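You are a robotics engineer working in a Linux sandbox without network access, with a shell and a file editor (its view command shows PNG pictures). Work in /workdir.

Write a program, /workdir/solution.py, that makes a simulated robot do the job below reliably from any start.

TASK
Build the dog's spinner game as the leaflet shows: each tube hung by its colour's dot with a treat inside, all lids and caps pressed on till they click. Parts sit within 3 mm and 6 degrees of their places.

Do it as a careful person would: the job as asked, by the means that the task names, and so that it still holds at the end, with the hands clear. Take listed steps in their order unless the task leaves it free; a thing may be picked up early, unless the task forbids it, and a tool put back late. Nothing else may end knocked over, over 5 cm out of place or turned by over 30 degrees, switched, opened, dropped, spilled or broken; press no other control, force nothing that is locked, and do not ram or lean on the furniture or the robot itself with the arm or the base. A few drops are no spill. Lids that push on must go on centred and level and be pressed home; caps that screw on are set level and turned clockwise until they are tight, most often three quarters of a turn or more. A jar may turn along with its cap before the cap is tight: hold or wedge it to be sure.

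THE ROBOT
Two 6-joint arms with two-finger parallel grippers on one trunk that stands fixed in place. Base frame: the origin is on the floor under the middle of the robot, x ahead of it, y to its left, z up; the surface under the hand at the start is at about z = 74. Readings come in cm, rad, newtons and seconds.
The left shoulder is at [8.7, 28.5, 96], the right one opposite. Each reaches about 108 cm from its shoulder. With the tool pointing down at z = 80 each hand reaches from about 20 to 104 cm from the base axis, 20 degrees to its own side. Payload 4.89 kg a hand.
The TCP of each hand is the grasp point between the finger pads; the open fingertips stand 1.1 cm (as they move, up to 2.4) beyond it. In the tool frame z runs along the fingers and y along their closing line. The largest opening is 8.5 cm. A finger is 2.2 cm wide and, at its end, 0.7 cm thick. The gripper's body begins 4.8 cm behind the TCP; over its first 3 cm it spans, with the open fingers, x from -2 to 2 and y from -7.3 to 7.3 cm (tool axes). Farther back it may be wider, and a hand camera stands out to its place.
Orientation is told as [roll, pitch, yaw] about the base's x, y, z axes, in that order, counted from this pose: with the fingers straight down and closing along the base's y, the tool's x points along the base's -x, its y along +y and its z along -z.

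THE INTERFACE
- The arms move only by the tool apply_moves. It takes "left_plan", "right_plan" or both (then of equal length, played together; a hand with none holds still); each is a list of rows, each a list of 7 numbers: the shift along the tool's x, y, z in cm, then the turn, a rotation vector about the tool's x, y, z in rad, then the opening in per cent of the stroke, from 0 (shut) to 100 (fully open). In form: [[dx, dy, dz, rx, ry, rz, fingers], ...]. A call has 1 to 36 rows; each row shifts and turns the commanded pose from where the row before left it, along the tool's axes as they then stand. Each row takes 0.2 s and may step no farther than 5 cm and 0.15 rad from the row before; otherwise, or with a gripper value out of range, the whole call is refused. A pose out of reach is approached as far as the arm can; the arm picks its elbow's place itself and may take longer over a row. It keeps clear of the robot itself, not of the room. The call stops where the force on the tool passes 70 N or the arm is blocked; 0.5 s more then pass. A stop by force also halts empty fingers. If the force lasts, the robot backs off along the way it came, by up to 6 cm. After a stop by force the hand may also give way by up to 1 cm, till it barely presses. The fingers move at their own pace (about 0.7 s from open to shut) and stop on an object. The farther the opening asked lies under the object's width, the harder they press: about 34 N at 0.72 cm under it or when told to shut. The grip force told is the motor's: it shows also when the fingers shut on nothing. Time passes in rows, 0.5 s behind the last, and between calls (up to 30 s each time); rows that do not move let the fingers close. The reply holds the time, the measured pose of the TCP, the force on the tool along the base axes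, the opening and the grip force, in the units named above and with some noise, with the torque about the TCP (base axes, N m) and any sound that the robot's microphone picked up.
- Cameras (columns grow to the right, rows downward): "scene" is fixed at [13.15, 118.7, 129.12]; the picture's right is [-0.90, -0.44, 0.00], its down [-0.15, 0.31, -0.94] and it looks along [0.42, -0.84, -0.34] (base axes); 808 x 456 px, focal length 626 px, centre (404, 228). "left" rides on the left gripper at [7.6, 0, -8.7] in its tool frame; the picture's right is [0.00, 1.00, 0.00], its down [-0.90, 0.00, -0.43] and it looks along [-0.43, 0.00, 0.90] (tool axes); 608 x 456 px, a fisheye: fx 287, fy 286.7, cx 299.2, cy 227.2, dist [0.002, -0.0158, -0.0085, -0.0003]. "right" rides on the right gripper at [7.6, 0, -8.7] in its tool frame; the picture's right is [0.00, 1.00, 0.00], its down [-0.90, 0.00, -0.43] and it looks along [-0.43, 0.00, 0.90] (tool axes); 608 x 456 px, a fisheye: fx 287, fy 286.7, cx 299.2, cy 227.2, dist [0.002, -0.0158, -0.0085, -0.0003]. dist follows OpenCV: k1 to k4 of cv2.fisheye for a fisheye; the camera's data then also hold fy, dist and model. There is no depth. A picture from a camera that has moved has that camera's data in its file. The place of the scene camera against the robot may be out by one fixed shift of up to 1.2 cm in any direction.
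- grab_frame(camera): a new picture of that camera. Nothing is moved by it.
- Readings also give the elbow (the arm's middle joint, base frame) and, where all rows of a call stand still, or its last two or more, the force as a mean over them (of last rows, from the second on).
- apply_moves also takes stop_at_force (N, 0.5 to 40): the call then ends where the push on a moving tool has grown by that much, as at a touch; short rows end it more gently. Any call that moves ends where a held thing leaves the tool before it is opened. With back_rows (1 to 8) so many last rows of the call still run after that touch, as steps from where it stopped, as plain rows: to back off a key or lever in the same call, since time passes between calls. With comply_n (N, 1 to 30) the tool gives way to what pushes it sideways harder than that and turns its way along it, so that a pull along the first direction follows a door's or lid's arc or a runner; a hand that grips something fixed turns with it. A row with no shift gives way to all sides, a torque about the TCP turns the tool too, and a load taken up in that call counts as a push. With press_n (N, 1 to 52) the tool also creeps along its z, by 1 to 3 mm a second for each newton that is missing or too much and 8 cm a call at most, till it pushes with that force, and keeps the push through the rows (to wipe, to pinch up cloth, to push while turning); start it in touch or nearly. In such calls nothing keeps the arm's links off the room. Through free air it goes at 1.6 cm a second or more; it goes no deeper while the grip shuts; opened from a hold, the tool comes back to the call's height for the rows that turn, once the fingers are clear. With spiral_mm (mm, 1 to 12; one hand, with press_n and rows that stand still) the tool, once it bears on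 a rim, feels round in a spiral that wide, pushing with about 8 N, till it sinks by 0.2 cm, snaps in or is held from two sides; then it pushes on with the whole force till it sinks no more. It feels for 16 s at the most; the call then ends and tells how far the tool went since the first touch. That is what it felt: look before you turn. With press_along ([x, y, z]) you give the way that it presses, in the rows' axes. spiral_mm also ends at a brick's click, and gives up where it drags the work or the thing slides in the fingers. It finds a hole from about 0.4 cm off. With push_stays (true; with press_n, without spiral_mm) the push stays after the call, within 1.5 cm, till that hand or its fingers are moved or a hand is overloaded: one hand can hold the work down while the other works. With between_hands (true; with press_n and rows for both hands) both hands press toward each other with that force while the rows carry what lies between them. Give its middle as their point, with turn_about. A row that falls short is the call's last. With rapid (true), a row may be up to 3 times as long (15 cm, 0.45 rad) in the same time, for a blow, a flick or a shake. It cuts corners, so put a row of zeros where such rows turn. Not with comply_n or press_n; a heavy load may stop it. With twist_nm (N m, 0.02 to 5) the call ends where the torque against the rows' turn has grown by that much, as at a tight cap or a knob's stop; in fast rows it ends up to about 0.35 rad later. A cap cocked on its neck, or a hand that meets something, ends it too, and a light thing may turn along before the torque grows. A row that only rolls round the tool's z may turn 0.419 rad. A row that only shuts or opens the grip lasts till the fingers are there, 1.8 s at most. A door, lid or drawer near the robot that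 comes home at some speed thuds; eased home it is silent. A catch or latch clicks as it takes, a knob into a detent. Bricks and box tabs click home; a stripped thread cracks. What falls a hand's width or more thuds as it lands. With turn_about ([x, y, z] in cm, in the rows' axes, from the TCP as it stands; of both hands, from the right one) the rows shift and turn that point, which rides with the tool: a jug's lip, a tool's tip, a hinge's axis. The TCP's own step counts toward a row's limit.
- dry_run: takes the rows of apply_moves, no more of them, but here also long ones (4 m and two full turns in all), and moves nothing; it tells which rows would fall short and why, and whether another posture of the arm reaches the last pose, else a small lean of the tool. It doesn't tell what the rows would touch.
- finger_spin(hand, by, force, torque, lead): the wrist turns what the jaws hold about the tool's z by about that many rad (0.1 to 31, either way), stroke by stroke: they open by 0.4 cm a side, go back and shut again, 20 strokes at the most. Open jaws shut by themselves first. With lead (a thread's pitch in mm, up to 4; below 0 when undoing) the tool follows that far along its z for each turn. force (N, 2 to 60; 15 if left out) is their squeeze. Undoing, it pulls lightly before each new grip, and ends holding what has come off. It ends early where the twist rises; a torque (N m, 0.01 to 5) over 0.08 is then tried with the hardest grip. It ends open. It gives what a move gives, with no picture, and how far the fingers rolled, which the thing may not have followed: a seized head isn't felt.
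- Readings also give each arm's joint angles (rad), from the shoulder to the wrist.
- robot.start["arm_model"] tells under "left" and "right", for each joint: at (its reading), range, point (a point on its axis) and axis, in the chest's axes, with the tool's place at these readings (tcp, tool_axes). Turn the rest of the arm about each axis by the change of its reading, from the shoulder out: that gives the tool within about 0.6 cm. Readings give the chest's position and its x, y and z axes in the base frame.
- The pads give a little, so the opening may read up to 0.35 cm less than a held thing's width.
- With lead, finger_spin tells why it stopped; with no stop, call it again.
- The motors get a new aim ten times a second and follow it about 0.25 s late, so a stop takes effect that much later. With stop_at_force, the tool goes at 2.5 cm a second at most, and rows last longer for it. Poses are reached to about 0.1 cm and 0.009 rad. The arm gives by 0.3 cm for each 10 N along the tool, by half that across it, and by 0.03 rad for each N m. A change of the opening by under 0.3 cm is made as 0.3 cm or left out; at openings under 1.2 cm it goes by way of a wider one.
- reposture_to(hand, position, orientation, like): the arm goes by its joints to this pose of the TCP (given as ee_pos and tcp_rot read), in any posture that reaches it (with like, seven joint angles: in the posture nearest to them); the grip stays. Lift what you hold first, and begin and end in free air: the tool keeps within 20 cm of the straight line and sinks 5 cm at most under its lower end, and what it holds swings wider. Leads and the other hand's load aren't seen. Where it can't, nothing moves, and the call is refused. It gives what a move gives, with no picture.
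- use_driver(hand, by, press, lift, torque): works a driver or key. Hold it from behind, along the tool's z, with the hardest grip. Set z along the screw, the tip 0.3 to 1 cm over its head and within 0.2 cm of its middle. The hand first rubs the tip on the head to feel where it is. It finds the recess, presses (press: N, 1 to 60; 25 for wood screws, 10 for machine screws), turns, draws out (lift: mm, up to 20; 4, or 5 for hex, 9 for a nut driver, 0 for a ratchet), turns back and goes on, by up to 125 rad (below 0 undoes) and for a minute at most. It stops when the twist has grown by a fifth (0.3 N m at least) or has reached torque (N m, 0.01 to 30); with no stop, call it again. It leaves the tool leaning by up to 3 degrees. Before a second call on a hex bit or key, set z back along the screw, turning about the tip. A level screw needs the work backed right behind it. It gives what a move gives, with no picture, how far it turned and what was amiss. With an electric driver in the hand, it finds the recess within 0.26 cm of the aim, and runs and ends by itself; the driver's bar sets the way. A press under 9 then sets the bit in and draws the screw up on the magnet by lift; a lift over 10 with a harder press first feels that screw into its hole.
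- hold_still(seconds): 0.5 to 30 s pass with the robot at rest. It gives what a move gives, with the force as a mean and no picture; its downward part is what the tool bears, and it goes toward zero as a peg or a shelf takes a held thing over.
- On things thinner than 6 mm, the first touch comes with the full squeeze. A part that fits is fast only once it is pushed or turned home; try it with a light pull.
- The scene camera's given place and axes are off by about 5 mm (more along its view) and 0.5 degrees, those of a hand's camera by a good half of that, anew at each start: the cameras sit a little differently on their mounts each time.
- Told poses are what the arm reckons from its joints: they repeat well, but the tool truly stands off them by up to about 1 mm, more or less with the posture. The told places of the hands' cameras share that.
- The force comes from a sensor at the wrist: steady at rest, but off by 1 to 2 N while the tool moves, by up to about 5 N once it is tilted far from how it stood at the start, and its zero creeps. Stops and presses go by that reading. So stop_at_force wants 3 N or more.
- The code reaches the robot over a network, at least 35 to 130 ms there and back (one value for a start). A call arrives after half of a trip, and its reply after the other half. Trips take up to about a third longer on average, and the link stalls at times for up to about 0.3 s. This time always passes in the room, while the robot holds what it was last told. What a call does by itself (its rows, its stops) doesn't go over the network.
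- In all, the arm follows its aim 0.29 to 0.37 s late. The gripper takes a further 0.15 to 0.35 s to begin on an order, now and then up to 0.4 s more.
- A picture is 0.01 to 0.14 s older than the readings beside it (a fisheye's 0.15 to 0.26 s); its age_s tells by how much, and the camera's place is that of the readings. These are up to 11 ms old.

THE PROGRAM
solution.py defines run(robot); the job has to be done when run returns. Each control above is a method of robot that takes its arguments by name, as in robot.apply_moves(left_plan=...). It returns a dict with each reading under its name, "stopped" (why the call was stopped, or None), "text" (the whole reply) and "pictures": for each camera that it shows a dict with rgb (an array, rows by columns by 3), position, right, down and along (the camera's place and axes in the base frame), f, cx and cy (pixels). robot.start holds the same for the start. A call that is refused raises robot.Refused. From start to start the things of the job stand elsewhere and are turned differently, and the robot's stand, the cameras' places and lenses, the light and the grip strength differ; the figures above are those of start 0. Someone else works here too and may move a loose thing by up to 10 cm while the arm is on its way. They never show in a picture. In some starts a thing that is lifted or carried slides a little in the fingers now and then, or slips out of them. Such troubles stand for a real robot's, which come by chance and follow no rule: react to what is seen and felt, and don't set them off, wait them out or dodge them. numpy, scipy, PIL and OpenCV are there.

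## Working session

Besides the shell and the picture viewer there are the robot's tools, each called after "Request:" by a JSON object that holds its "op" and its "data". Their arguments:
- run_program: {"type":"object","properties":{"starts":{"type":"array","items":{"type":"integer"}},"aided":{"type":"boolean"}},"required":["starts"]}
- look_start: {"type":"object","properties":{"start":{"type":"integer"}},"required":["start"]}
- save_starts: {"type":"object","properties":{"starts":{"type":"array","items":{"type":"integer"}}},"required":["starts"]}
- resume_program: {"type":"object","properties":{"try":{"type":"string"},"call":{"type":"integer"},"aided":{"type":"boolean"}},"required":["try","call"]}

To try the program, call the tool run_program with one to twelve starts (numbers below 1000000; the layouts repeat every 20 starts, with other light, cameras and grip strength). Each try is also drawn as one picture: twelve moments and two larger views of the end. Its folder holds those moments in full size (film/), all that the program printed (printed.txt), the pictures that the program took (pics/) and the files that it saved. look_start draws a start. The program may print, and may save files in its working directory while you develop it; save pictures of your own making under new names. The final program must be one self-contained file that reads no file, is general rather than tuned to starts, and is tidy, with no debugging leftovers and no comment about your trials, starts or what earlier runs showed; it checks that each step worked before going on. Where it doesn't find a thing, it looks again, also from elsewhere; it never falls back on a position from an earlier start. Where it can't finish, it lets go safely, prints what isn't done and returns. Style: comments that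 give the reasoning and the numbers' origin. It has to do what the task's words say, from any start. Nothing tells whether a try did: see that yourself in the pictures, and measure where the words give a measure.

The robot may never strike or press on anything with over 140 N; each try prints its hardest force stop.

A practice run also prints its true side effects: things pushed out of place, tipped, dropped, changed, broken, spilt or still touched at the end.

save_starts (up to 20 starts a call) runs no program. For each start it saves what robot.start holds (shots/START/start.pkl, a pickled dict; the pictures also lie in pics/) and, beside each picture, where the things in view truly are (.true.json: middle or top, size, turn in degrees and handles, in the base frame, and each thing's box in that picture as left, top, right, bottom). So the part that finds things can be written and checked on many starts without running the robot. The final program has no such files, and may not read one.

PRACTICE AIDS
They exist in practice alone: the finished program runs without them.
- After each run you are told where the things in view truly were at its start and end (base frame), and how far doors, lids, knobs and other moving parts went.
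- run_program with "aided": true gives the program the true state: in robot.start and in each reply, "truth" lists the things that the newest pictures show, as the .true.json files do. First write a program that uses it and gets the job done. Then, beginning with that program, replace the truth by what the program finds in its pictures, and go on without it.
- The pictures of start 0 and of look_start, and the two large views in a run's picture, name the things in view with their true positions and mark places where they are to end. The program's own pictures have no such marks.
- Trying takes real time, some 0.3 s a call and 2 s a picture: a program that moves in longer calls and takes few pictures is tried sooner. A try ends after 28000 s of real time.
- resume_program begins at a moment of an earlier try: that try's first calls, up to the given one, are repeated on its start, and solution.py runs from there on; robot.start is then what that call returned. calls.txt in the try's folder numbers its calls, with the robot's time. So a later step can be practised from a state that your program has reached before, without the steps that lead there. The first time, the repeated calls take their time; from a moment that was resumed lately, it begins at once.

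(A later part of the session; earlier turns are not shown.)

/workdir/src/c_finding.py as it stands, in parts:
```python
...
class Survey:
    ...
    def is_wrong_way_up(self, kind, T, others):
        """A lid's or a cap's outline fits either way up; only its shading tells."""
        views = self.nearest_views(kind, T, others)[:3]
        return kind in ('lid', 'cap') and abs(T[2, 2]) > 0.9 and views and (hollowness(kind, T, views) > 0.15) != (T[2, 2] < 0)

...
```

```bash
cd /workdir; cat src/e_plan.py src/f_scene.py src/g_planner.py
```

```text
# ---------------------------------------------------------------------------- parts and grips

STAGES = ('post', 'tube', 'treat', 'lid', 'cap')  # the leaflet's order
COUNTS = {'post': 4, 'tube': 3, 'treat': 3, 'lid': 3, 'cap': 4}
COLOURS = {'post': BROWN, 'treat': BROWN, 'lid': WHITE, 'cap': GREEN}
# Where a part is gripped: the height of that point on its axis, and how far behind the fingertips it lies.
GRIPS = {'post': (9.1, 1.9), 'tube': (7.4, 1.9), 'treat': (1.1, 0.7), 'lid': (0.85, 0.55), 'cap': (0.85, 0.55)}
LYING_TUBE_GRIP = (8.3, 0.55)  # here the fingers close along the pins, so they keep above the hubs
LEANS = np.array([0, 10, -10, 18, -18, 26, -26, 34]) * DEG
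# A quarter turn begins at one of these leans and ends at the other side's. Beyond 45 degrees
# one way the camera comes down on the table, and beyond 55 the other way the wrist does.
TURNING_LEANS = np.array([-55, -50, -45, 45, 40, 35]) * DEG
GAPS = (1.0, 0.45)  # between each finger and the part, on the way down: the usual and a tight one
CRAMPED = (np.inf, 6, 3, 1, 0.3, 0)  # the cost of a pose by how many MARGINS it keeps


@dataclass(eq=False)
class Part:
    kind: str
    colour: int
    pose: np.ndarray
    place: int = None  # its number along the board once it is fitted
    clicked: bool = False

    @property
    def shape(self):
        return SHAPES[self.kind]

    @property
    def upright(self):
        return self.kind == 'treat' or self.pose[2, 2] > 0.97

    @property
    def round(self):
        return is_round(self.kind, self.pose)

    def middle(self):
        return carry(self.pose, self.shape.centre)

    def hold(self):
        """The point at which it is gripped, and how far behind the fingertips that lies."""
        height, depth = LYING_TUBE_GRIP if self.kind == 'tube' and not self.upright else GRIPS[self.kind]
        return carry(self.pose, (0, 0, height)), depth

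    def closing_lines(self):
        """The level directions along which the fingers can close on it, with its width there."""
        size = self.shape.high - self.shape.low
        if self.round:
            lines = [(heading(a), size[1]) for a in np.arange(0, 180, 15) * DEG]
        elif self.kind in ('post', 'cap'):
            lines = [(self.pose[:3, k], size[k]) for k in (0, 1) if abs(self.pose[2, k]) < 0.6]
        elif self.upright:  # on the flats next to crosswise: on its corners a tube can roll in the jaws
            lines = [(heading(yaw_of(self.pose[:3, 1]) + turn), 4.1) for turn in (FACET / 2, -FACET / 2)]
        else:
            lines = [(np.cross(self.pose[:3, 2], UP), size[1])]
        return [(sign * heading(yaw_of(line)), width) for line, width in lines for sign in (1, -1)]

    def rest_nearest(self, T):
        """The way of resting, over the origin, that takes the least turn from the pose T."""
        up = T[2, :3]  # the upright in the part's own axes
        if self.kind in ('tube', 'lid') and abs(up[2]) < 0.7:
            wanted = unit(up * [1, 1, 0])
        else:
            wanted = np.sign(up) * (abs(up) == abs(up).max())
        turned = T @ pose(turn=unit(np.cross(wanted, up)) * angle_between(wanted, up))
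        return resting(self.kind, Rotation.from_matrix(turned[:3, :3]).as_rotvec())


@dataclass
class Grip:
    """One way to take a part."""
    arm: Arm
    part: Part
    tool: np.ndarray
    width: float
    opening: float
    cost: float

    def in_hand(self):
        return inverse(self.tool) @ self.part.pose


@dataclass
class Plan:
    """A grip, and the poses to which it takes the part and the tool: at a place on the board or on the table."""
    grip: Grip
    goal: np.ndarray
    tool: np.ndarray
    cost: float
    place: int = None


def lift_for_tips(T, width, floor):
    """How much higher the tool must stand for its fingertips to keep 2.5 mm off the floor."""
    return max(0, floor + 0.25 - carry(T, box((-1.1, 1.1), [0], [fingertip(width)]))[:, 2].min())


def gripping_pose(part, closing, width, lean):
    """The tool's pose with the pads on the part's grip point, as far as what it lies on allows."""
    point, depth = part.hold()
    T = tool_pose(point, yaw_of(closing) - np.pi / 2, lean) @ pose((0, 0, depth - fingertip(width)))
    return raised(T, lift_for_tips(T, width, carry(part.pose, part.shape.corners)[:, 2].min()))


def turned_to_closing(goal, in_hand, closing):
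    """The goal of a round part, turned about the upright so that the fingers close along `closing`."""
    return spun(goal, yaw_of(closing) - yaw_of((goal @ inverse(in_hand))[:3, 1]), goal[:3, 3])


# ---------------------------------------------------------------------------- what is where

TABLE = 74.0  # as the task gives it; the cameras measure it anew on the board
FOUND = 0.5  # the share of its outline that a part must show where it is thought to be
LIKELY, DOUBTFUL = 0.42, 0.2  # grades in the survey's pictures, which are taken from farther off


class Scene:
    """The board, the parts and what else stands on the table, as last seen."""

    def __init__(self):
        self.table = TABLE
        self.board = None
        self.dots = None  # the colours of the three places for tubes
        self.parts = []
        self.top = self.clutter = np.zeros((len(XS), len(YS)), bool)
        self.wall = XS[-1]

    def things(self, *but):
        """The shapes and poses of the board and all parts but these."""
        things = [(part.shape, part.pose) for part in self.parts if part not in but]
        return things + ([(SHAPES['board'], self.board)] if self.board is not None and 'board' not in but else [])

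    def room(self, *but):
        return Room(self.things(*but), self.clutter, self.wall, self.table)

    def aloft(self, T, carried=()):
        """The pose straight over T in which the hand, and the points that it carries, clear all
        parts, also a post that someone has set down elsewhere."""
        tops = [carry(part.pose, part.shape.corners)[:, 2].max() for part in self.parts if part.place is not None]
        lowest = carry(T, np.vstack([hand_points(4.0), np.reshape(carried, (-1, 3))]))[:, 2].min()
        return raised(T, max(0, max(tops + [self.table + POST_TOP]) + 1.3 - lowest))

    def loose(self, kind=None):
        return [part for part in self.parts if part.place is None and kind in (None, part.kind)]

    def strays(self):
        """The loose parts that have fallen over or lie on something."""
        return [part for part in self.loose() if not part.upright or part.middle()[2] > self.table + part.shape.centre[2] + 1]

    def fitted(self, kind, place):
        return next((part for part in self.parts if part.kind == kind and part.place == place), None)

    def open_places(self, kind):
        return [place for place in range(COUNTS[kind]) if not self.fitted(kind, place)]

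    def stage(self):
        """The kind of part whose turn it is; None when all are fitted."""
        return next((kind for kind in STAGES if self.open_places(kind)), None)

    def mates(self, kind, place):
        """The fitted parts that take this one."""
        if kind == 'tube':
            return [self.fitted('post', place), self.fitted('post', place + 1)]
        return [] if kind == 'post' else [self.fitted('post' if kind == 'cap' else 'tube', place)]

    def home(self, kind, place):
        """The pose in which a part belongs. The slots hold the posts upright, so all follows from the board."""
        hung = SLOT_FLOOR + FORK_FLOOR + PIN_RADIUS - PIN_Z
        height = {'post': SLOT_FLOOR, 'tube': hung, 'treat': hung + 0.3, 'lid': hung + TUBE_TOP - SKIRT,
                  'cap': SLOT_FLOOR + POST_TOP - SKIRT}[kind]
        x = (SLOT_X if kind in ('post', 'cap') else DOT_X)[place]
        return level(carry(self.board, (x, 0, height)), yaw_of(self.board[:3, 0]))

    def mouth(self, place):
        return carry(self.fitted('tube', place).pose, (0, 0, TUBE_TOP))

    def shift_board(self, T):
        """Takes a new measure of the board; what is fitted to it goes along."""
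        for part in self.parts:
            if part.place is not None:
                part.pose = T @ inverse(self.board) @ part.pose
        self.board = T

    def forget(self, part):
        """A part is not where it was thought to be; neither is what was fitted to it."""
        gone = [part] + [other for other in self.parts if other.place is not None and part in self.mates(other.kind, other.place)]
        self.parts = [other for other in self.parts if other not in gone]

    # ---- measuring in close pictures

    def measure(self, part, view, spread, about=None):
        """Fits the part to a new picture. Gives whether it is there."""
        about = level(part.middle(), 0) if about is None else about
        T, support = fit(part.shape, part.pose, [view], spread, self.things(part), about)
        if support > FOUND:
            part.pose = T
        return support > FOUND

    def measure_board(self, view):
        flat = level(self.board[:3, 3], yaw_of(self.board[:3, 0]))
        T, support = fit(SHAPES['board'], flat, [view], (0.4, 0.4, 0.15, 0.004, 0.004, 0.02), self.things('board'))
        if not support > FOUND:
            raise Setback('the board is not where it was')
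        self.shift_board(T)

    def measure_swing(self, tube, view):
        """A hung tube swings on its pins. Gives whether it is there."""
        return self.measure(tube, view, (0.05, 0.05, 0.05, 0.1, 0, 0), tube.pose @ pose((0, 0, PIN_Z)))

    def has_gone(self, part, view):
        """Whether the picture shows the part's place well, and the part is not there."""
        others = self.things(part)
        if view.shows(within(part.kind, part.pose), others).mean() < 0.7:
            return False
        spread = (0.4, 0.4, 0, 0, 0, 0 if part.round else 0.05)
        return fit(part.shape, part.pose, [view], spread, others, level(part.middle(), 0))[1] < 0.35

    # ---- finding things in a survey

    def find_board(self, survey):
        shape, tried = SHAPES['board'], []
        orders = [self.dots] if self.dots else list(itertools.permutations((RED, YELLOW, BLUE)))
        for T in survey.candidates('board', BROWN, np.eye(4), survey.table_top(), 2):
            views = sorted(survey.views, key=lambda view: np.linalg.norm(view.camera()[:3, 3] - T[:3, 3]))[:6]
            for half_turn in (0, np.pi):
                found, support = fit(shape, T @ level((0, 0, 0), half_turn), views, (1, 1, 0.5, 0, 0, 0.05))
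                # The outline fits both ways round; the dots lie along one side only.
                dots = carry(found, [(x, DOT_Y, BOARD_TOP) for x in DOT_X])
                seen = np.array([sample(survey.classes[view], view.project(dots)[None])[0] for view in views])
                order = max(orders, key=lambda order: (seen == order).sum())
                tried.append((np.nan_to_num(support) + (seen == order).mean(), found, order))
        if not tried or max(entry[0] for entry in tried) < 0.6:
            raise Setback('the board is not to be seen')
        _, found, self.dots = max(tried, key=lambda entry: entry[0])
        self.shift_board(found)
        self.top, self.wall = survey.table_top(), survey.wall(found)

    def missing(self):
        """The kinds, colours and numbers of the parts not found yet, the tall ones first: they hide the others."""
        wanted = [('tube', colour, 1) for colour in self.dots]
        wanted += [(kind, COLOURS[kind], COUNTS[kind]) for kind in ('post', 'cap', 'lid', 'treat')]
        lacking = [(kind, colour, count - sum((part.kind, part.colour) == (kind, colour) for part in self.parts))
                   for kind, colour, count in wanted]
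        return [entry for entry in lacking if entry[2]]

    def confirm_parts(self, survey):
        """Forgets the loose parts that the survey doesn't show where they were."""
        for part in self.loose():
            part.pose, grade = survey.judge(part.kind, part.colour, part.pose, self.things(part))
            if grade < LIKELY or not part.upright:
                self.forget(part)

    def find_parts(self, survey, fallen):
        """Looks for the missing parts: upright on the table or, if they may have fallen, in any
        way and on the board too. Gives the points that want a closer look."""
        board = covered([(SHAPES['board'], self.board)], 0)
        hints = []
        for kind, colour, count in self.missing():
            others = self.things()
            area = self.top & (XS < self.wall)[:, None] & ~covered(self.things('board'), 0.6)
            places = [(rest, area & ~board) for rest in (RESTS[kind] if fallen else RESTS[kind][:1])]
            if fallen:
                places += [(raised(rest, BOARD_TOP), area & board) for rest in RESTS[kind]]
            for T, grade in survey.search(kind, colour, places, count + 2, others)[:count + 3]:
                part = Part(kind, colour, T)
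                if count and (grade > FOUND and survey.saw_closely(part.middle()) if fallen else grade > LIKELY):
                    self.parts.append(part)
                    count -= 1
                elif count and grade > DOUBTFUL and not survey.saw_closely(part.middle()):
                    hints.append(part.middle())
        self.clutter = survey.clutter() & ~covered(self.things(), 2.5)
        return hints


# ---------------------------------------------------------------------------- choosing what to do


def cheapest(plans):
    return min(filter(None, plans), key=lambda plan: plan.cost, default=None)


class Planner:
    """Chooses the next part, the arm and the grip, so that both ends of the way are in reach and free."""

    def __init__(self, scene, arms):
        self.scene, self.arms = scene, arms
        self.failed = []  # grips that came to nothing; others are preferred to those like them

    def strain(self, arm, T, room, *openings, carried=()):
        """The cost of taking this pose from above: infinite if out of reach or in the way of something."""
        slack = min(arm.slack(T), arm.slack(self.scene.aloft(T, carried)))
        if slack < 0.5 or T[1, 3] * arm.side < -28:  # farther across is the other arm's side
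            return np.inf
        return CRAMPED[room.clearance(arm.body(T, *openings))] + 0.4 * max(0, 3 - slack)

    def grip(self, arm, part, T, width, room):
        """The grip with the tool in this pose, or None."""
        yaw, lean = yaw_and_lean(T)
        # An upright hand sees and presses best; one that leans its camera up sees least.
        cost = abs(lean) / (10 * DEG) * (1 if lean > 0 else 1.4) + 0.1 * abs(yaw)
        cost += 1.5 * (part.kind == 'post' and width > 2) + 0.01 * max(0, -T[1, 3] * arm.side)
        cost += 4 * sum(other.arm is arm and np.allclose(other.tool[:, 3], T[:, 3], atol=2)
                        and other.tool[:3, 1] @ T[:3, 1] > 0.9 for other in self.failed)
        turns = (-FACET / 2, FACET / 2) if part.kind == 'lid' and part.upright else (0,)  # to feel for its flats
        grips = []
        for k, gap in enumerate(GAPS):
            strain = max(self.strain(arm, spun(T, turn, part.middle()), room, width, width + 2 * gap,
                                     carried=carry(inverse(T) @ part.pose, part.shape.corners)) for turn in turns)
            if strain < np.inf:
                grips.append(Grip(arm, part, T, width, width + 2 * gap, cost + strain + 3 * k))
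            if strain <= CRAMPED[2]:
                break
        return cheapest(grips)

    def grips(self, part):
        room = self.scene.room(part)
        grips = [self.grip(arm, part, gripping_pose(part, closing, width, lean), width, room)
                 for arm, (closing, width), lean in itertools.product(self.arms, part.closing_lines(), LEANS)]
        return sorted(filter(None, grips), key=lambda grip: grip.cost)

    def turning_grips(self, part):
        """Grips from which a quarter turn about the closing line sets the part more upright,
        each with the way in which it then rests."""
        room, found = self.scene.room(part), []
        for (closing, width), lean in itertools.product(part.closing_lines(), TURNING_LEANS):
            T = gripping_pose(part, closing, width, lean)
            rest = part.rest_nearest(pose(turn=np.sign(lean) * np.pi / 2 * closing) @ part.pose)
            if rest[2, 2] > part.pose[2, 2] + 0.4:
                # The fingertips must keep off the table at that end too.
                there = rest @ inverse(part.pose) @ T
                T = part.pose @ inverse(rest) @ raised(there, lift_for_tips(there, width, 0))
                found += [(self.grip(arm, part, T, width, room), rest) for arm in self.arms]
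        return sorted((entry for entry in found if entry[0]), key=lambda entry: entry[0].cost)

    def placing(self, grip, goal, room, place=None):
        """The plan that takes the gripped part to the goal, or None."""
        in_hand = grip.in_hand()
        T = goal @ inverse(in_hand)
        cost = grip.cost + 0.1 * abs(yaw_and_lean(T)[0]) + self.strain(
            grip.arm, T, room, grip.width, grip.width + 2 * RELEASE_GAP, carried=carry(in_hand, grip.part.shape.corners))
        if place is None:
            cost += CRAMPED[room.clearance(carry(raised(goal, 0.3), grip.part.shape.points))]
        return Plan(grip, goal, T, cost, place) if cost < np.inf else None

    def direct_plan(self, kind, place, grips):
        """The cheapest plan that takes one of the grips to the place, or None."""
        scene, best = self.scene, None
        home, room = scene.home(kind, place), scene.room(*scene.mates(kind, place))
        if kind == 'treat':  # it is let go with its middle just over the tube's mouth
            home = level(scene.mouth(place) - 0.15 * UP, 0)
        # A lid that is held from front and back keeps its tube from tipping on the pins under the push.
        lines = [scene.board[:3, k] for k in ((0, 1) if kind in ('post', 'treat') else (1,))]
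        for grip in grips:
            if best and grip.cost >= best.cost:
                break
            if kind == 'tube' and grip.part.colour != scene.dots[place]:
                continue
            in_hand = grip.in_hand()
            if grip.part.round:
                goals = [turned_to_closing(home, in_hand, sign * line) for line in lines for sign in (1, -1)]
            else:
                goals = [home, home @ level((0, 0, 0), np.pi)]
            best = cheapest([best] + [self.placing(grip, goal, room, place) for goal in goals
                                      if max(abs((goal @ inverse(in_hand))[:3, 1] @ line) for line in lines) > 0.9])
        return best

    def free_spots(self, part):
        """Open spots well within the table's top and the arms' reach, the best first."""
        scene = self.scene
        free = scene.top & (XS < scene.wall)[:, None] & ~scene.clutter & ~covered(scene.things(part), 0)
        space, cells = ndimage.distance_transform_edt(free).ravel() * CELL, grid(XS, YS)
        worth = np.minimum(space, 9) - 0.03 * np.linalg.norm(cells - part.pose[:2, 3], axis=1)
        worth[(space < 4.5) | (cells[:, 0] > 84) | (abs(cells[:, 1]) > 50)] = -np.inf
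        spots = []
        while len(spots) < 8 and worth.max() > -np.inf:
            spots.append(cells[worth.argmax()])
            worth[np.linalg.norm(cells - spots[-1], axis=1) < 10] = -np.inf
        return spots

    def table_plans(self, part, options):
        """For each free spot and turn, the cheapest way to set the part down there. options holds
        grips, each with the way in which the part is to rest."""
        room = self.scene.room(part)
        for spot, yaw in itertools.product(self.free_spots(part), np.arange(0, 360, 30) * DEG):
            plan = cheapest(self.placing(grip, level((*spot, self.scene.table), yaw) @ rest, room)
                            for grip, rest in options[:6])
            if plan:
                yield plan

    def moving_plans(self, part):
        """The ways to set the part down elsewhere, resting as it does."""
        rest = part.rest_nearest(part.pose)
        return self.table_plans(part, [(grip, rest) for grip in self.grips(part)])

    def onward_cost(self, part):
        """The cost of the part's next step from where it lies: a quarter turn, or the way to its place."""
        if not part.upright:
            return min([grip.cost for grip, _ in self.turning_grips(part)] + [np.inf])
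        if part.kind != self.scene.stage():
            return 0.0
        grips = self.grips(part)
        plan = cheapest(self.direct_plan(part.kind, place, grips) for place in self.scene.open_places(part.kind))
        return plan.cost if plan else np.inf

    def detour_plan(self, part):
        """A plan to set the part down where, and turned so that, its next step can be done."""
        was, judged = part.pose, []
        for plan in sorted(self.moving_plans(part), key=lambda plan: plan.cost):
            part.pose = plan.goal
            plan.cost += self.onward_cost(part)
            part.pose = was
            judged.append(plan)
            if len(judged) > 8 and cheapest(judged).cost < np.inf:
                break
        return cheapest(plan for plan in judged if plan.cost < np.inf)

    def clearing_plan(self, part):
        """A plan to take the nearest neighbour that can be taken out of a cramped part's way."""
        def distance(T):
            return np.linalg.norm((T - part.pose)[:2, 3])

        for other in sorted(self.scene.loose(), key=lambda other: distance(other.pose)):
            if other is not part and distance(other.pose) < 16:
                plan = cheapest(plan for plan in self.moving_plans(other) if distance(plan.goal) > 20)
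                if plan:
                    return plan
        return None

    def next_plan(self):
        scene, kind = self.scene, self.scene.stage()
        for part in scene.strays():  # first, as they may lie in the way
            plan = cheapest(self.table_plans(part, self.turning_grips(part))) or self.detour_plan(part)
            if plan:
                return plan
        ready = [part for part in scene.loose(kind) if part not in scene.strays()]
        grips = sorted((grip for part in ready for grip in self.grips(part)), key=lambda grip: grip.cost)
        plans = list(filter(None, (self.direct_plan(kind, place, grips) for place in scene.open_places(kind))))
        if plans:  # the hardest place goes first, while there is the widest choice of parts for it
            easiest = min(plan.grip.cost for plan in plans)
            return max((plan for plan in plans if plan.grip.cost < easiest + 4), key=lambda plan: plan.cost)
        for make, parts in ((self.detour_plan, ready), (self.clearing_plan, scene.loose(kind))):
            plan = next(filter(None, map(make, parts)), None)
            if plan:
                return plan
        raise Setback(f'no {kind} is seen where it can be taken')
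```

```bash
cd /workdir; cat src/h_job.py
```

```text
# ---------------------------------------------------------------------------- the job

SURVEY_HEIGHT = 31.0  # over the table: the fingertips pass 3 cm over the card stands
TOUCH = 4.0  # stop_at_force wants 3 N or more
STIFFNESS = 17.0  # N for each cm that the aim lies beyond a touch: the arm and the pads give
# How far over its seat a part first meets its mate: the slot's depth, the hubs' way down the posts, the skirt.
ENTRY = {'post': BOARD_TOP - SLOT_FLOOR, 'tube': 2.5, 'treat': 0, 'lid': SKIRT, 'cap': SKIRT}
SEATED = 0.45  # a part that stops nearer than this to its seat has gone in: the least entry is 1 cm
LID_TURN = 13 * DEG  # a lid sits without strain when its corners lie about midway between the tube's
LID_TILT = 15 * DEG
PATIENCE = 6  # setbacks in a row, with no part gained, after which the job is given up


class Job:
    def __init__(self, robot):
        self.robot = robot
        self.arms = [Arm(robot, 'right'), Arm(robot, 'left')]
        self.scene = Scene()
        self.planner = Planner(self.scene, self.arms)
        self.calibrated = False
        self.doubted = []  # neighbours that seemed moved once; the survey that followed settled that

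    # ---- moving about

    def parking(self, arm):
        return tool_pose((48, 48 * arm.side, self.scene.table + SURVEY_HEIGHT), 0)

    def travel(self, arm, goal, opening=None):
        """Straight up, over everything to the goal and straight down to it. The other arm makes way."""
        for other in self.arms:
            if other is not arm and np.linalg.norm(other.aim[:3, 3] - self.parking(other)[:3, 3]) > 3:
                self.route(other, self.parking(other))
        self.route(arm, goal, opening)

    def route(self, arm, goal, opening=None):
        room, carried, widest = self.scene.room(arm.load), arm.carried(), max(arm.opening(), opening or 0)
        start, end = self.scene.aloft(arm.aim, carried), self.scene.aloft(goal, carried)
        best = None
        # Where the hand would swing into a stand or out of reach, it turns nearer to the robot.
        for back, up in itertools.product((0, 8, 16, 24), (0, 3, 7)):
            turns = [pose((-back, 0, up)) @ T for T in (start, end)] if back or up else []
            corners = [start] + turns + [end]
            worth = min(min(room.clearance(np.vstack([arm.body(T, widest), carry(T, carried)])), 3) * (arm.slack(T) > -0.5)
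                        for a, b in zip(corners, corners[1:]) for T in arm.between(a, b, 2.0))
            if best is None or worth > best[0]:
                best = worth, corners
            if worth == 3:
                break
        if not best[0]:
            raise Setback(f'the {arm.name} arm has no free way')
        if start[2, 3] > arm.aim[2, 3] + 0.5:
            arm.go(start)
        arm.go(*best[1][1:], *([goal] if end[2, 3] > goal[2, 3] else []), opening=opening)

    # ---- looking over the table

    def sweep(self, shift, yaw):
        """Each camera takes six pictures of its half; the farthest row leans to see the stands."""
        views = []
        for arm in self.arms:
            for x, y, lean in ((48, 42, 0), (64, 42, 0), (78, 42, 12), (78, 13, 12), (64, 13, 0), (48, 13, 0)):
                at = (x - shift, (y + shift) * arm.side, self.scene.table + SURVEY_HEIGHT)
                self.travel(arm, tool_pose(at, yaw * arm.side, lean * DEG), STROKE)
                views.append(arm.look())
            if arm.cast is None:
                arm.cast = table_tint(views[-6:], self.scene.table)
        return views

    def close_views(self, point):
        """Up to three pictures of a point from just over the parts, each from another side."""
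        arm, views, room = self.arms[int(point[1] > 0)], [], self.scene.room()
        for yaws in ((-70, -45), (0, -20, 20), (70, 45)):
            poses = [self.scene.aloft(tool_pose(point + (2 - lean / 2) * heading(yaw * DEG), yaw * DEG, lean * DEG))
                     for lean in (0, 20) for yaw in yaws]
            poses = [T for T in poses if self.planner.strain(arm, T, room, STROKE) < CRAMPED[1]]
            if poses:
                self.travel(arm, poses[0], STROKE)
                views.append(arm.look())
        return views

    def calibrate_cameras(self):
        """Four close views of the board, turned and leant, show where each camera really sits."""
        scene, heights = self.scene, []
        for arm in self.arms[::-1]:
            views = []
            x, y = min(scene.board[0, 3] - 2, 76), scene.board[1, 3] + 3 * arm.side
            for back, yaw, lean in ((0, -75, 0), (0, 75, 0), (2, 0, -15), (2, 0, 28)):
                self.travel(arm, tool_pose((x - back, y, scene.table + 17), yaw * DEG, lean * DEG))
                views.append(arm.look())
            scene.board[2, 3] = TABLE  # a camera that sits off along its view has misjudged this height
            for _ in range(3):
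                scene.board, support = calibrate(arm, views, scene.board, ())
            if not support > FOUND:
                arm.mount = np.zeros(6)
                raise Setback('the board was not where it had been seen')
            heights.append(scene.board[2, 3])
        scene.table, self.calibrated = np.mean(heights), True

    def look_over_table(self):
        """Finds the board and the parts. While some are missing, it looks closer and from elsewhere."""
        scene = self.scene
        views = self.sweep(0, 0)
        scene.find_board(Survey(views, scene.table))
        if not self.calibrated:
            self.calibrate_cameras()
        survey, swept_twice = Survey(views, scene.table), False
        fallen = bool(scene.parts)  # at first all parts stand as they were laid out
        scene.confirm_parts(survey)
        for _ in range(5):
            hints = scene.find_parts(survey, fallen)
            if not scene.missing() or fallen and swept_twice and not hints:
                break
            if hints:
                views = views + [view for point in hints[:4] for view in self.close_views(point)]
            elif not swept_twice:
                views, swept_twice = views + self.sweep(8, 50 * DEG), True
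            survey, fallen = Survey(views, scene.table), True

    # ---- taking a part

    def pick(self, grip):
        scene, arm, part, in_hand = self.scene, grip.arm, grip.part, grip.in_hand()
        turn = 0 if part.round else 0.1

        def aimed():
            return levelled(part.pose @ inverse(in_hand))

        self.travel(arm, scene.aloft(grip.tool), grip.opening)
        view = arm.look()
        if not scene.measure(part, view, (0.6, 0.6, 0, 0, 0, turn)):
            raise Setback(f'the {part.kind} is not where it was')
        # Something that stood within 16 cm may have been moved under the hand.
        for other in scene.loose():
            if other not in [part] + self.doubted and np.linalg.norm((other.pose - part.pose)[:2, 3]) < 16:
                if scene.has_gone(other, view):
                    self.doubted.append(other)
                    raise Setback(f'a {other.kind} has been moved')
        if arm.move(scene.aloft(aimed()), aimed(), touch=TOUCH + 1):
            raise Setback(f'the fingers met something on the way to the {part.kind}')
        if not scene.measure(part, arm.look(), (0.3, 0.3, 0.05, 0, 0, turn / 2)):
            raise Setback(f'the {part.kind} is not between the fingers')
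        miss = inverse(arm.measured()) @ aimed()
        if np.linalg.norm(miss[:2, 3]) > 0.15 or abs(miss[1, 0]) > 0.03:
            arm.move(aimed(), touch=TOUCH + 1)
        if part.kind == 'treat':
            self.close_softly(arm, grip.width)
        elif part.kind == 'lid' and part.upright:
            self.close_on_flats(arm, part, grip.opening)
        else:
            arm.move(opening=0)
        arm.take(part)
        if abs(arm.opening() - grip.width) > 0.45:
            raise Setback(f'the fingers have not closed on the {part.kind}')
        self.check_load(arm, arm.look(), play=0.1)

    @staticmethod
    def close_softly(arm, width):
        """A treat dents from 7 N on, so the opening is narrowed by half millimetres until it is just
        held. The jaws make no step under 3 mm: each comes from a wider opening."""
        for under in np.arange(0.08, 0.4, 0.05):
            arm.move(opening=width - under + 0.45)
            arm.move(opening=width - under)
            if arm.squeeze() > 1.3:
                break

    @staticmethod
    def close_on_flats(arm, lid, opening):
        """Finds the lid's flats by feel and grips it on two of them; its pose then tells its turn.

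        It is 1.7 mm narrower across flats than across corners. Three grips a third of a facet
        apart give both its width and where the flats lie; the next ones make sure.
        """
        start, flats = arm.aim, np.linspace(-FACET / 2, FACET / 2, 61)
        turns, widths = [0.0, FACET / 3, -FACET / 3], []
        for k in range(7):
            if k:
                arm.move(opening=opening)
                arm.move(spun(start, turns[k], lid.middle()))
            arm.move(opening=0)
            widths.append(arm.opening())
            if k < 2:
                continue
            shares = np.cos(FACET / 2 - abs(wrap(np.subtract.outer(flats, turns), FACET)))
            if k == 2:
                across_corners = min(widths / shares, key=np.std).mean()
            if widths[-1] < across_corners * np.cos(FACET / 2) + 0.03:
                break
            recent = 0.3 ** np.arange(k, -1, -1)  # a grip may have turned the lid
            turns.append(flats[((widths - across_corners * shares) ** 2 @ recent).argmin()])
        lid.pose = level(lid.pose[:3, 3], yaw_of(arm.measured()[:3, 1]) + FACET / 2)

    def check_load(self, arm, view, play=0.02):
        """Makes sure that the part is in the fingers, and measures how it sits there: within `play`
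        of where it was, unless it has slid."""
        part = arm.load
        if not arm.holds():
            raise Setback(f'the {part.kind} has slipped out of the fingers')
        part.pose = view.tool @ arm.load_pose
        about, others = pose(part.hold()[0]), self.scene.things(part)
        about[:3, :3] = view.tool[:3, :3]
        T, support = fit(part.shape, part.pose, [view], (play, play, 0, 0, 0, 0), others, about)
        # Between the pads a part can slide along the tool's x and z and turn about its y. So free a
        # fit errs along the line of sight, the more the smaller the part, and is held back there.
        spread = (0.8, 0.15, 0.8, 0, 0.15 * (part.kind != 'treat'), 0.1 * (part.kind == 'tube'))
        slid, better = fit(part.shape, part.pose, [view], spread, others, about, 7 if part.kind in ('cap', 'treat') else 3)
        if better > np.nan_to_num(support) + 0.12:
            T, support = slid, better
        # The fingers hide much of the outline. A fallen part is only to be set down, which takes no aim.
        if support > 0.8 * FOUND:
            part.pose, arm.load_pose = T, inverse(view.tool) @ T
        elif arm.taken_from[2, 2] > 0.97:
            raise Setback(f'the {part.kind} is not to be seen in the fingers')

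    def lower(self, arm, goal):
        """Carries the load over the goal and lowers it until it stands. A treat is too soft to be felt landing."""
        T = arm.tool_for(goal)
        self.travel(arm, self.scene.aloft(T, arm.carried()))
        arm.move(raised(T, 0 if arm.load.kind == 'treat' else -0.6), touch=TOUCH)

    def set_down(self, arm, goal):
        """Puts the load on the table."""
        self.travel(arm, self.scene.aloft(arm.tool_for(goal), arm.carried()))
        self.check_load(arm, arm.look())
        self.lower(arm, goal)
        if not arm.holds():
            raise Setback(f'the {arm.load.kind} has slipped out of the fingers')
        part = arm.release()
        part.pose = pose((*part.middle()[:2], self.scene.table)) @ part.rest_nearest(part.pose)

    # ---- putting it in its place

    def lookout(self, arm, T, mouth):
        """A pose over T from which the camera sees the rim of a tube's mouth past the load."""
        poses = [pose(ahead * heading(yaw_and_lean(T)[0])) @ raised(T, 3) for ahead in (0, 2, 4, 6)]
        for tried in poses:
            to_load = inverse(tried @ arm.load_pose)
            if arm.slack(tried) < 0:
                break
            T = tried
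            if arm.load.shape.hides(carry(to_load, circle(2.1, 0, 12) + mouth), carry(to_load @ T, CAMERA), 0.1).mean() < 0.3:
                break
        return T

    def install(self, plan):
        scene, arm, part, place = self.scene, plan.grip.arm, plan.grip.part, plan.place
        kind, tube = part.kind, scene.fitted('tube', place) if part.kind in ('treat', 'lid') else None
        turn = yaw_of(plan.goal[:3, 0]) - yaw_of(scene.board[:3, 0])
        if kind == 'lid':
            turn = yaw_of((plan.tool @ arm.load_pose)[:3, 0]) - yaw_of(scene.board[:3, 0])
            turn -= wrap(turn - LID_TURN, FACET)

        def seat():
            """The tool's pose with the part in its place; a treat's is just over the tube's mouth."""
            goal = scene.home(kind, place) @ level((0, 0, 0), turn)
            if kind == 'treat':
                goal[:3, 3] = scene.mouth(place) - 0.15 * UP
            return arm.tool_for(goal)

        def look():
            view = arm.look()
            self.check_load(arm, view)
            scene.measure_board(view)
            return view

        def has_gone_in():
            if not arm.holds():
                raise Setback(f'the {kind} has slipped out of the fingers')
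            return (arm.measured() - seat())[2, 3] < SEATED

        for aside in (0, 0, 0.15, -0.15):
            over = scene.aloft(seat(), arm.carried())
            self.travel(arm, self.lookout(arm, over, scene.mouth(place)) if tube else over)
            view = look()
            if tube and not scene.measure_swing(tube, view) and scene.has_gone(tube, view):
                scene.forget(tube)
                raise Setback('a tube no longer hangs in its place')
            # A cap passes the lids with 2 mm to spare. Where a part has met something, it next goes a little aside.
            way = pose(aside * scene.board[:3, 0]) @ seat()
            if arm.move(scene.aloft(way, arm.carried()), raised(way, ENTRY[kind] + 1), touch=TOUCH + 1):
                continue
            look()
            if kind == 'treat':
                arm.move(seat(), touch=TOUCH)
            elif kind == 'lid':
                self.hook_on(arm, seat(), scene.mouth(place))
            else:
                arm.move(raised(seat(), ENTRY[kind] + 0.6), raised(seat(), -0.5), touch=TOUCH)
                if not has_gone_in():
                    arm.feel_in()
            if has_gone_in():
                break
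        else:
            raise Setback(f'the {kind} does not go in')
        part.clicked = kind in ('lid', 'cap') and self.press(arm, 30)  # what the grip's friction bears
        arm.release()
        part.place, part.pose = place, scene.home(kind, place) @ level((0, 0, 0), turn)
        if kind == 'lid':
            tube.pose = scene.home('tube', place)

    def hook_on(self, arm, seat, mouth):
        """Puts a lid on as a hand would: tilted, one edge of its skirt first. With only 1 mm of play it
        would land on the rim; so that edge goes down well outside the tube, draws it into the
        skirt's round, and the lid is then tipped level over it."""
        middle = (seat @ arm.load_pose)[:3, 3]
        room = self.scene.room(arm.load)

        def held(low_side, tilt, height, outside):
            edge = mouth + (2.1 + outside) * low_side + height * UP
            return pose(edge, tilt * np.cross(UP, low_side)) @ pose(-middle - SKIRT_RADIUS * low_side) @ seat

        def awkward(low_side):
            T = held(low_side, LID_TILT, 0.8, 0.6)
            return self.planner.strain(arm, T, room, arm.opening()) + abs(yaw_and_lean(T)[1])

        forward = heading(yaw_and_lean(seat)[0])
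        low_side = min(-forward, forward, key=awkward)
        depth = -0.42 * SKIRT  # deep enough to catch, and clear of the lid's top
        for way in ((LID_TILT, 0.8, 0.6), (LID_TILT, depth, 0.6), (LID_TILT, depth, -0.1),
                    (LID_TILT / 2, depth, -0.1), (0, depth, -0.05)):
            if arm.move(held(low_side, *way), step=0.3, touch=TOUCH):
                arm.move(raised(arm.aim, 1.5))
                return
        arm.move(raised(seat, -0.5), step=0.3, touch=TOUCH)

    @staticmethod
    def press(arm, most):
        """Pushes straight down from a touch, harder step by step, until it clicks or `most` N are reached."""
        start, zero, clicked = arm.aim, arm.force()[2] - 2, 'snap' in arm.heard
        depth = 0.0
        while not clicked and depth < most / STIFFNESS + 0.3 and arm.force()[2] - zero < most:
            depth += 0.4
            arm.move(raised(start, -depth), step=0.2)
            clicked = 'snap' in arm.heard
        # The arm springs back by what the force had bent it; the fingers open only once it has.
        arm.move(raised(arm.aim, max(0, arm.force()[2] - zero - 2) / STIFFNESS))
        return clicked

    def press_home(self, part):
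        """Presses a lid or cap with the fingertips, which bear more than the grip's friction."""
        scene, opening = self.scene, 2.8  # the tips stand on a lid's ring, to both sides of the pins
        top = carry(part.pose, (0, 0, part.shape.high[2]))
        room, options = scene.room(part, *scene.mates(part.kind, part.place)), []
        for arm, half_turn, lean in itertools.product(self.arms, (0, np.pi), (0, 8 * DEG, -8 * DEG)):
            T = tool_pose(top, yaw_of(scene.board[:3, 0]) + half_turn, lean) @ pose((0, 0, -fingertip(opening)))
            options.append((self.planner.strain(arm, T, room, opening) + 40 * abs(lean) - 0.01 * arm.side * top[1], arm, T))
        cost, arm, T = min(options, key=lambda option: option[0])
        if cost == np.inf:
            raise Setback(f'the {part.kind} is out of reach for a press')
        self.travel(arm, raised(scene.aloft(T), 2), opening)
        scene.measure_board(arm.look())
        T = pose(carry(part.pose, (0, 0, part.shape.high[2])) - top) @ T
        arm.move(raised(T, 1.0), raised(T, -0.6), touch=TOUCH)
        part.clicked = self.press(arm, 52)  # push fits take up to 45 N

    def confirm(self, arm, part):
        """Looks at a part that has just been fitted, with the camera straight over it."""
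        yaw, lean = yaw_and_lean(arm.aim)
        T = self.scene.aloft(tool_pose(part.middle(), yaw, lean))
        over = pose((*(part.middle() - carry(T, CAMERA))[:2], 0)) @ T
        self.travel(arm, over if self.planner.strain(arm, over, self.scene.room(), arm.opening()) < np.inf else T)
        view = arm.look()
        self.scene.measure_board(view)
        if self.scene.has_gone(part, view):
            self.scene.forget(part)
            raise Setback(f'the {part.kind} has not stayed in its place')

    # ---- the whole

    def free_hands(self):
        """Puts what a hand still holds back where it was taken, and lifts the hands."""
        for arm in self.arms:
            with contextlib.suppress(Setback):
                if arm.load and arm.holds():
                    self.lower(arm, arm.taken_from)
            if arm.load:
                arm.release().pose = arm.taken_from

    def step(self):
        plan = self.planner.next_plan()
        self.planner.failed.append(plan.grip)
        self.pick(plan.grip)
        arm, part = plan.grip.arm, plan.grip.part
        if plan.place is None:
            self.set_down(arm, plan.goal)
        else:
            self.install(plan)
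            for _ in range(2):
                if part.kind in ('lid', 'cap') and not part.clicked:
                    self.press_home(part)
            if part.kind not in ('post', 'treat'):  # a post was felt home, and a tube's floor is too dark to see
                self.confirm(arm, part)
        self.planner.failed.pop()

    def build(self):
        for arm in self.arms:
            arm.move(raised(arm.aim, max(0, self.scene.table + SURVEY_HEIGHT - arm.aim[2, 3])))
        setbacks = most_fitted = 0
        while setbacks < PATIENCE:
            try:
                self.look_over_table()
                for _ in range(40):  # 17 parts, and room for detours
                    if self.scene.stage() is None:
                        return
                    self.step()
                raise Setback('the detours lead nowhere')
            except (Setback, self.robot.Refused) as why:
                print('Looking again:', why)
                self.free_hands()
                fitted = sum(part.place is not None for part in self.scene.parts)
                setbacks, most_fitted = 1 if fitted > most_fitted else setbacks + 1, max(fitted, most_fitted)

    def finish(self):
        """Takes the hands away and tells what isn't done."""
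        for arm in self.arms:
            with contextlib.suppress(Setback):
                self.route(arm, self.parking(arm))
        scene = self.scene
        undone = [f'{kind} {place + 1} is not in its place' for kind in STAGES for place in scene.open_places(kind)]
        undone += [f'{part.kind} {part.place + 1} has not clicked' for part in scene.parts
                   if part.kind in ('lid', 'cap') and part.place is not None and not part.clicked]
        print('Not done: ' + '; '.join(undone) if undone else 'Done.')


def run(robot):
    job = Job(robot)
    job.build()
    job.finish()
```

```bash
cd /workdir; sed -i 's/(hollowness(kind, T, views) > 0.15)/(hollowness(kind, T, views) > 0.23)/' src/c_finding.py; cat dev/debug.py; cat dev/build.py; python3 dev/build.py; ls runs | tail -5
```

```text
# ======================= development hooks (not part of the final file)
import pickle, re, time, traceback
np.set_printoptions(precision=2, suppress=True, linewidth=200)
_LOG, _TR, _S = [], [], {'truth': None}
_NAMES = {'post': 'forked post', 'lid': 'tube lid', 'cap': 'post cap', 'treat': 'treat ball', 'tube': ' tube', 'board': 'spinner board'}
def _tr(*a): _TR.append(f'[{len(_LOG)}] ' + ' '.join(str(x) for x in a))
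def _dump():
    pickle.dump(_LOG, open('calls.pkl', 'wb')); open('trace.txt', 'w').write('\n'.join(_TR) + '\n')
class _Logged:
    def __init__(s, r):
        s.r = r; s.start = r.start; s.Refused = r.Refused
        pickle.dump({k: v for k, v in r.start.items() if k != 'pictures'}, open('start0.pkl', 'wb'))
    def __getattr__(s, name):
        def call(**kw):
            r = getattr(s.r, name)(**kw); d = {k: v for k, v in r.items() if k not in ('pictures', 'text')}
            if r.get('pictures'): d['pictures'] = {c: {k: v for k, v in p.items() if k != 'rgb'} for c, p in r['pictures'].items()}
            _LOG.append((name, kw, d)); _S['text'] = r.get('text')
            if name == 'grab_frame': _S['truth'] = r.get('truth')
            return r
        return call
def _err(kind, T):
    c = carry(T, SHAPES[kind].centre); s = f'at {c} tilt {np.degrees(angle_between(T[:3, 2], np.array([0, 0, 1.]))):.1f}'
    m = [t for t in _S['truth'] or [] if t['name'].endswith(_NAMES[kind]) and np.linalg.norm(c - t['centre']) < 2.5]
    if m:
        t = min(m, key=lambda t: np.linalg.norm(c - t['centre']))
        s += f" | err {c - t['centre']} tt {t['tilt']}" + ('' if kind == 'treat' else f" yaw {(np.degrees(np.arctan2(T[1, 0], T[0, 0])) - t['yaw'] + 90) % 180 - 90:.1f}")
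    return s
def _wrap(cls, name, after=None, before=None):
    if not hasattr(cls, name): return
    f = getattr(cls, name); static = isinstance(cls.__dict__.get(name), staticmethod)
    def g(*a, **k):
        if before: before(*a, **k)
        r = f(*a, **k)
        if after: after(r, *a, **k)
        return r
    setattr(cls, name, staticmethod(g) if static else g)
_fit = fit
def fit(*a, **k):
    r = _fit(*a, **k); _S['fit'] = r; _S.setdefault('sups', []).append(r[1]); _S.setdefault('fits', []).append((len(_LOG), a, k, r)) if _S.get('keep') else 0; return r
def _moved(r, arm, *goals, **k):
    m = arm.measured(); miss = inverse(goals[-1] if goals else arm.aim) @ m
    _LOG[-1][2]['aim'] = goals[-1] if goals else arm.aim
    if k.get('touch') or r or arm.heard or k.get('step', 4) < 1 or not goals:
        _tr('   move', arm.name[0], 'z', round(m[2, 3], 2), 'miss', miss[:3, 3], 'F', arm.force(), 'op', arm.opening(), arm.squeeze(), arm.heard, (r or '')[:75].replace('the force on the tool changed by', 'TOUCH') if r and 'changed by' not in r else 'TOUCH' if r else '')
_wrap(Arm, 'move', _moved)
_wrap(Arm, 'feel_in', lambda r, a: _tr('   SPIRAL', a.aim[:3, 3], a.heard, re.findall(r'first touch: (.*)', _S['text']), (a.readings['stopped'] or '')[30:90]))
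_wrap(Scene, 'measure', lambda r, j, p, *a, **k: _tr('   measure', p.kind, round(float(_S['fit'][1]), 2), _err(p.kind, _S['fit'][0])))
_wrap(Scene, 'has_gone', lambda r, j, p, v: _S['fit'] and _tr('   gone?', p.kind, p.place, r, round(float(_S['fit'][1]), 2)), before=lambda *a: _S.update(fit=None))
_wrap(Scene, 'measure_board', lambda r, j, v: _tr('   board', round(float(_S['fit'][1]), 2), _err('board', j.board)))
_wrap(Job, 'check_load', lambda r, j, arm, *a, **k: _tr('   load', carry(arm.load_pose, arm.load.shape.centre), np.degrees(arm.load_pose[:2, 2]), 'sup', np.array(_S['sups'][-2:]), _err(arm.load.kind, arm.load.pose)))
_wrap(Job, 'pick', before=lambda j, g: _tr('PICK', g.part.kind, g.arm.name, g.part.pose[:3, 3], 'up', round(g.part.pose[2, 2], 2), 'yaw/lean', np.degrees(yaw_and_lean(g.tool)).round(), 'w', round(g.width, 2), round(g.opening, 2), 'cost', round(g.cost, 1)))
_wrap(Job, 'install', before=lambda j, p: _tr('INSTALL', p.grip.part.kind, p.place), after=lambda r, *a: _dump())
_wrap(Job, 'set_down', before=lambda j, a, g, *r: _tr('SET DOWN', g[:3, 3], round(g[2, 2], 2)))
_wrap(Job, 'press_home', before=lambda j, *a: _tr('PRESS HOME'))
_wrap(Job, 'confirm', before=lambda j, a, p: _tr('CONFIRM', p.kind, p.place))
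_wrap(Job, 'close_views', before=lambda j, p: _tr('CLOSE VIEWS', p))
_wrap(Survey, 'search', lambda r, s, k, c, pl, *a: (len(pl) > 1 or r and r[0][1] < .6) and _tr('   search', k, [(carry(T, SHAPES[k].centre).round(1).tolist(), round(T[2, 2], 1), round(float(g), 2)) for T, g in r[:4]]))
_wrap(Job, 'look_over_table', lambda r, j, *a: _tr('SURVEY table', round(j.scene.table, 2), 'wall', round(j.scene.wall, 1), [a.mount for a in j.arms], 'missing', j.scene.missing(), [(p.kind, p.pose[:2, 3].round().astype(int).tolist(), round(p.pose[2, 2])) for p in j.scene.loose()]))
_wrap(Job, 'calibrate_cameras', lambda r, j: pickle.dump({a.name: (a.mount, a.cast) for a in j.arms}, open('mounts.pkl', 'wb')))
_sb = Setback.__init__
Setback.__init__ = lambda s, *a: (_tr('SETBACK', *a), _sb(s, *a))[1]
_run = run
def run(robot):
    t = time.process_time()
    try: _run(_Logged(robot))
    except Exception: _tr('CRASH', traceback.format_exc()); print(traceback.format_exc()[-400:])
    _tr('END cpu', round(time.process_time() - t)); _dump()
import glob,sys
s=''.join(open(f).read() for f in sorted(glob.glob('/workdir/src/*.py')))
if sys.argv[1:]!=['final']: s+=open('/workdir/dev/debug.py').read()+''.join(open(f).read() for f in sys.argv[1:])
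compile(s,'solution.py','exec'); open('/workdir/solution.py','w').write(s); print(s.count('\n'),'lines')
1865 lines
029_start24
030_start24
031_start22
031_start25
031_start27
```

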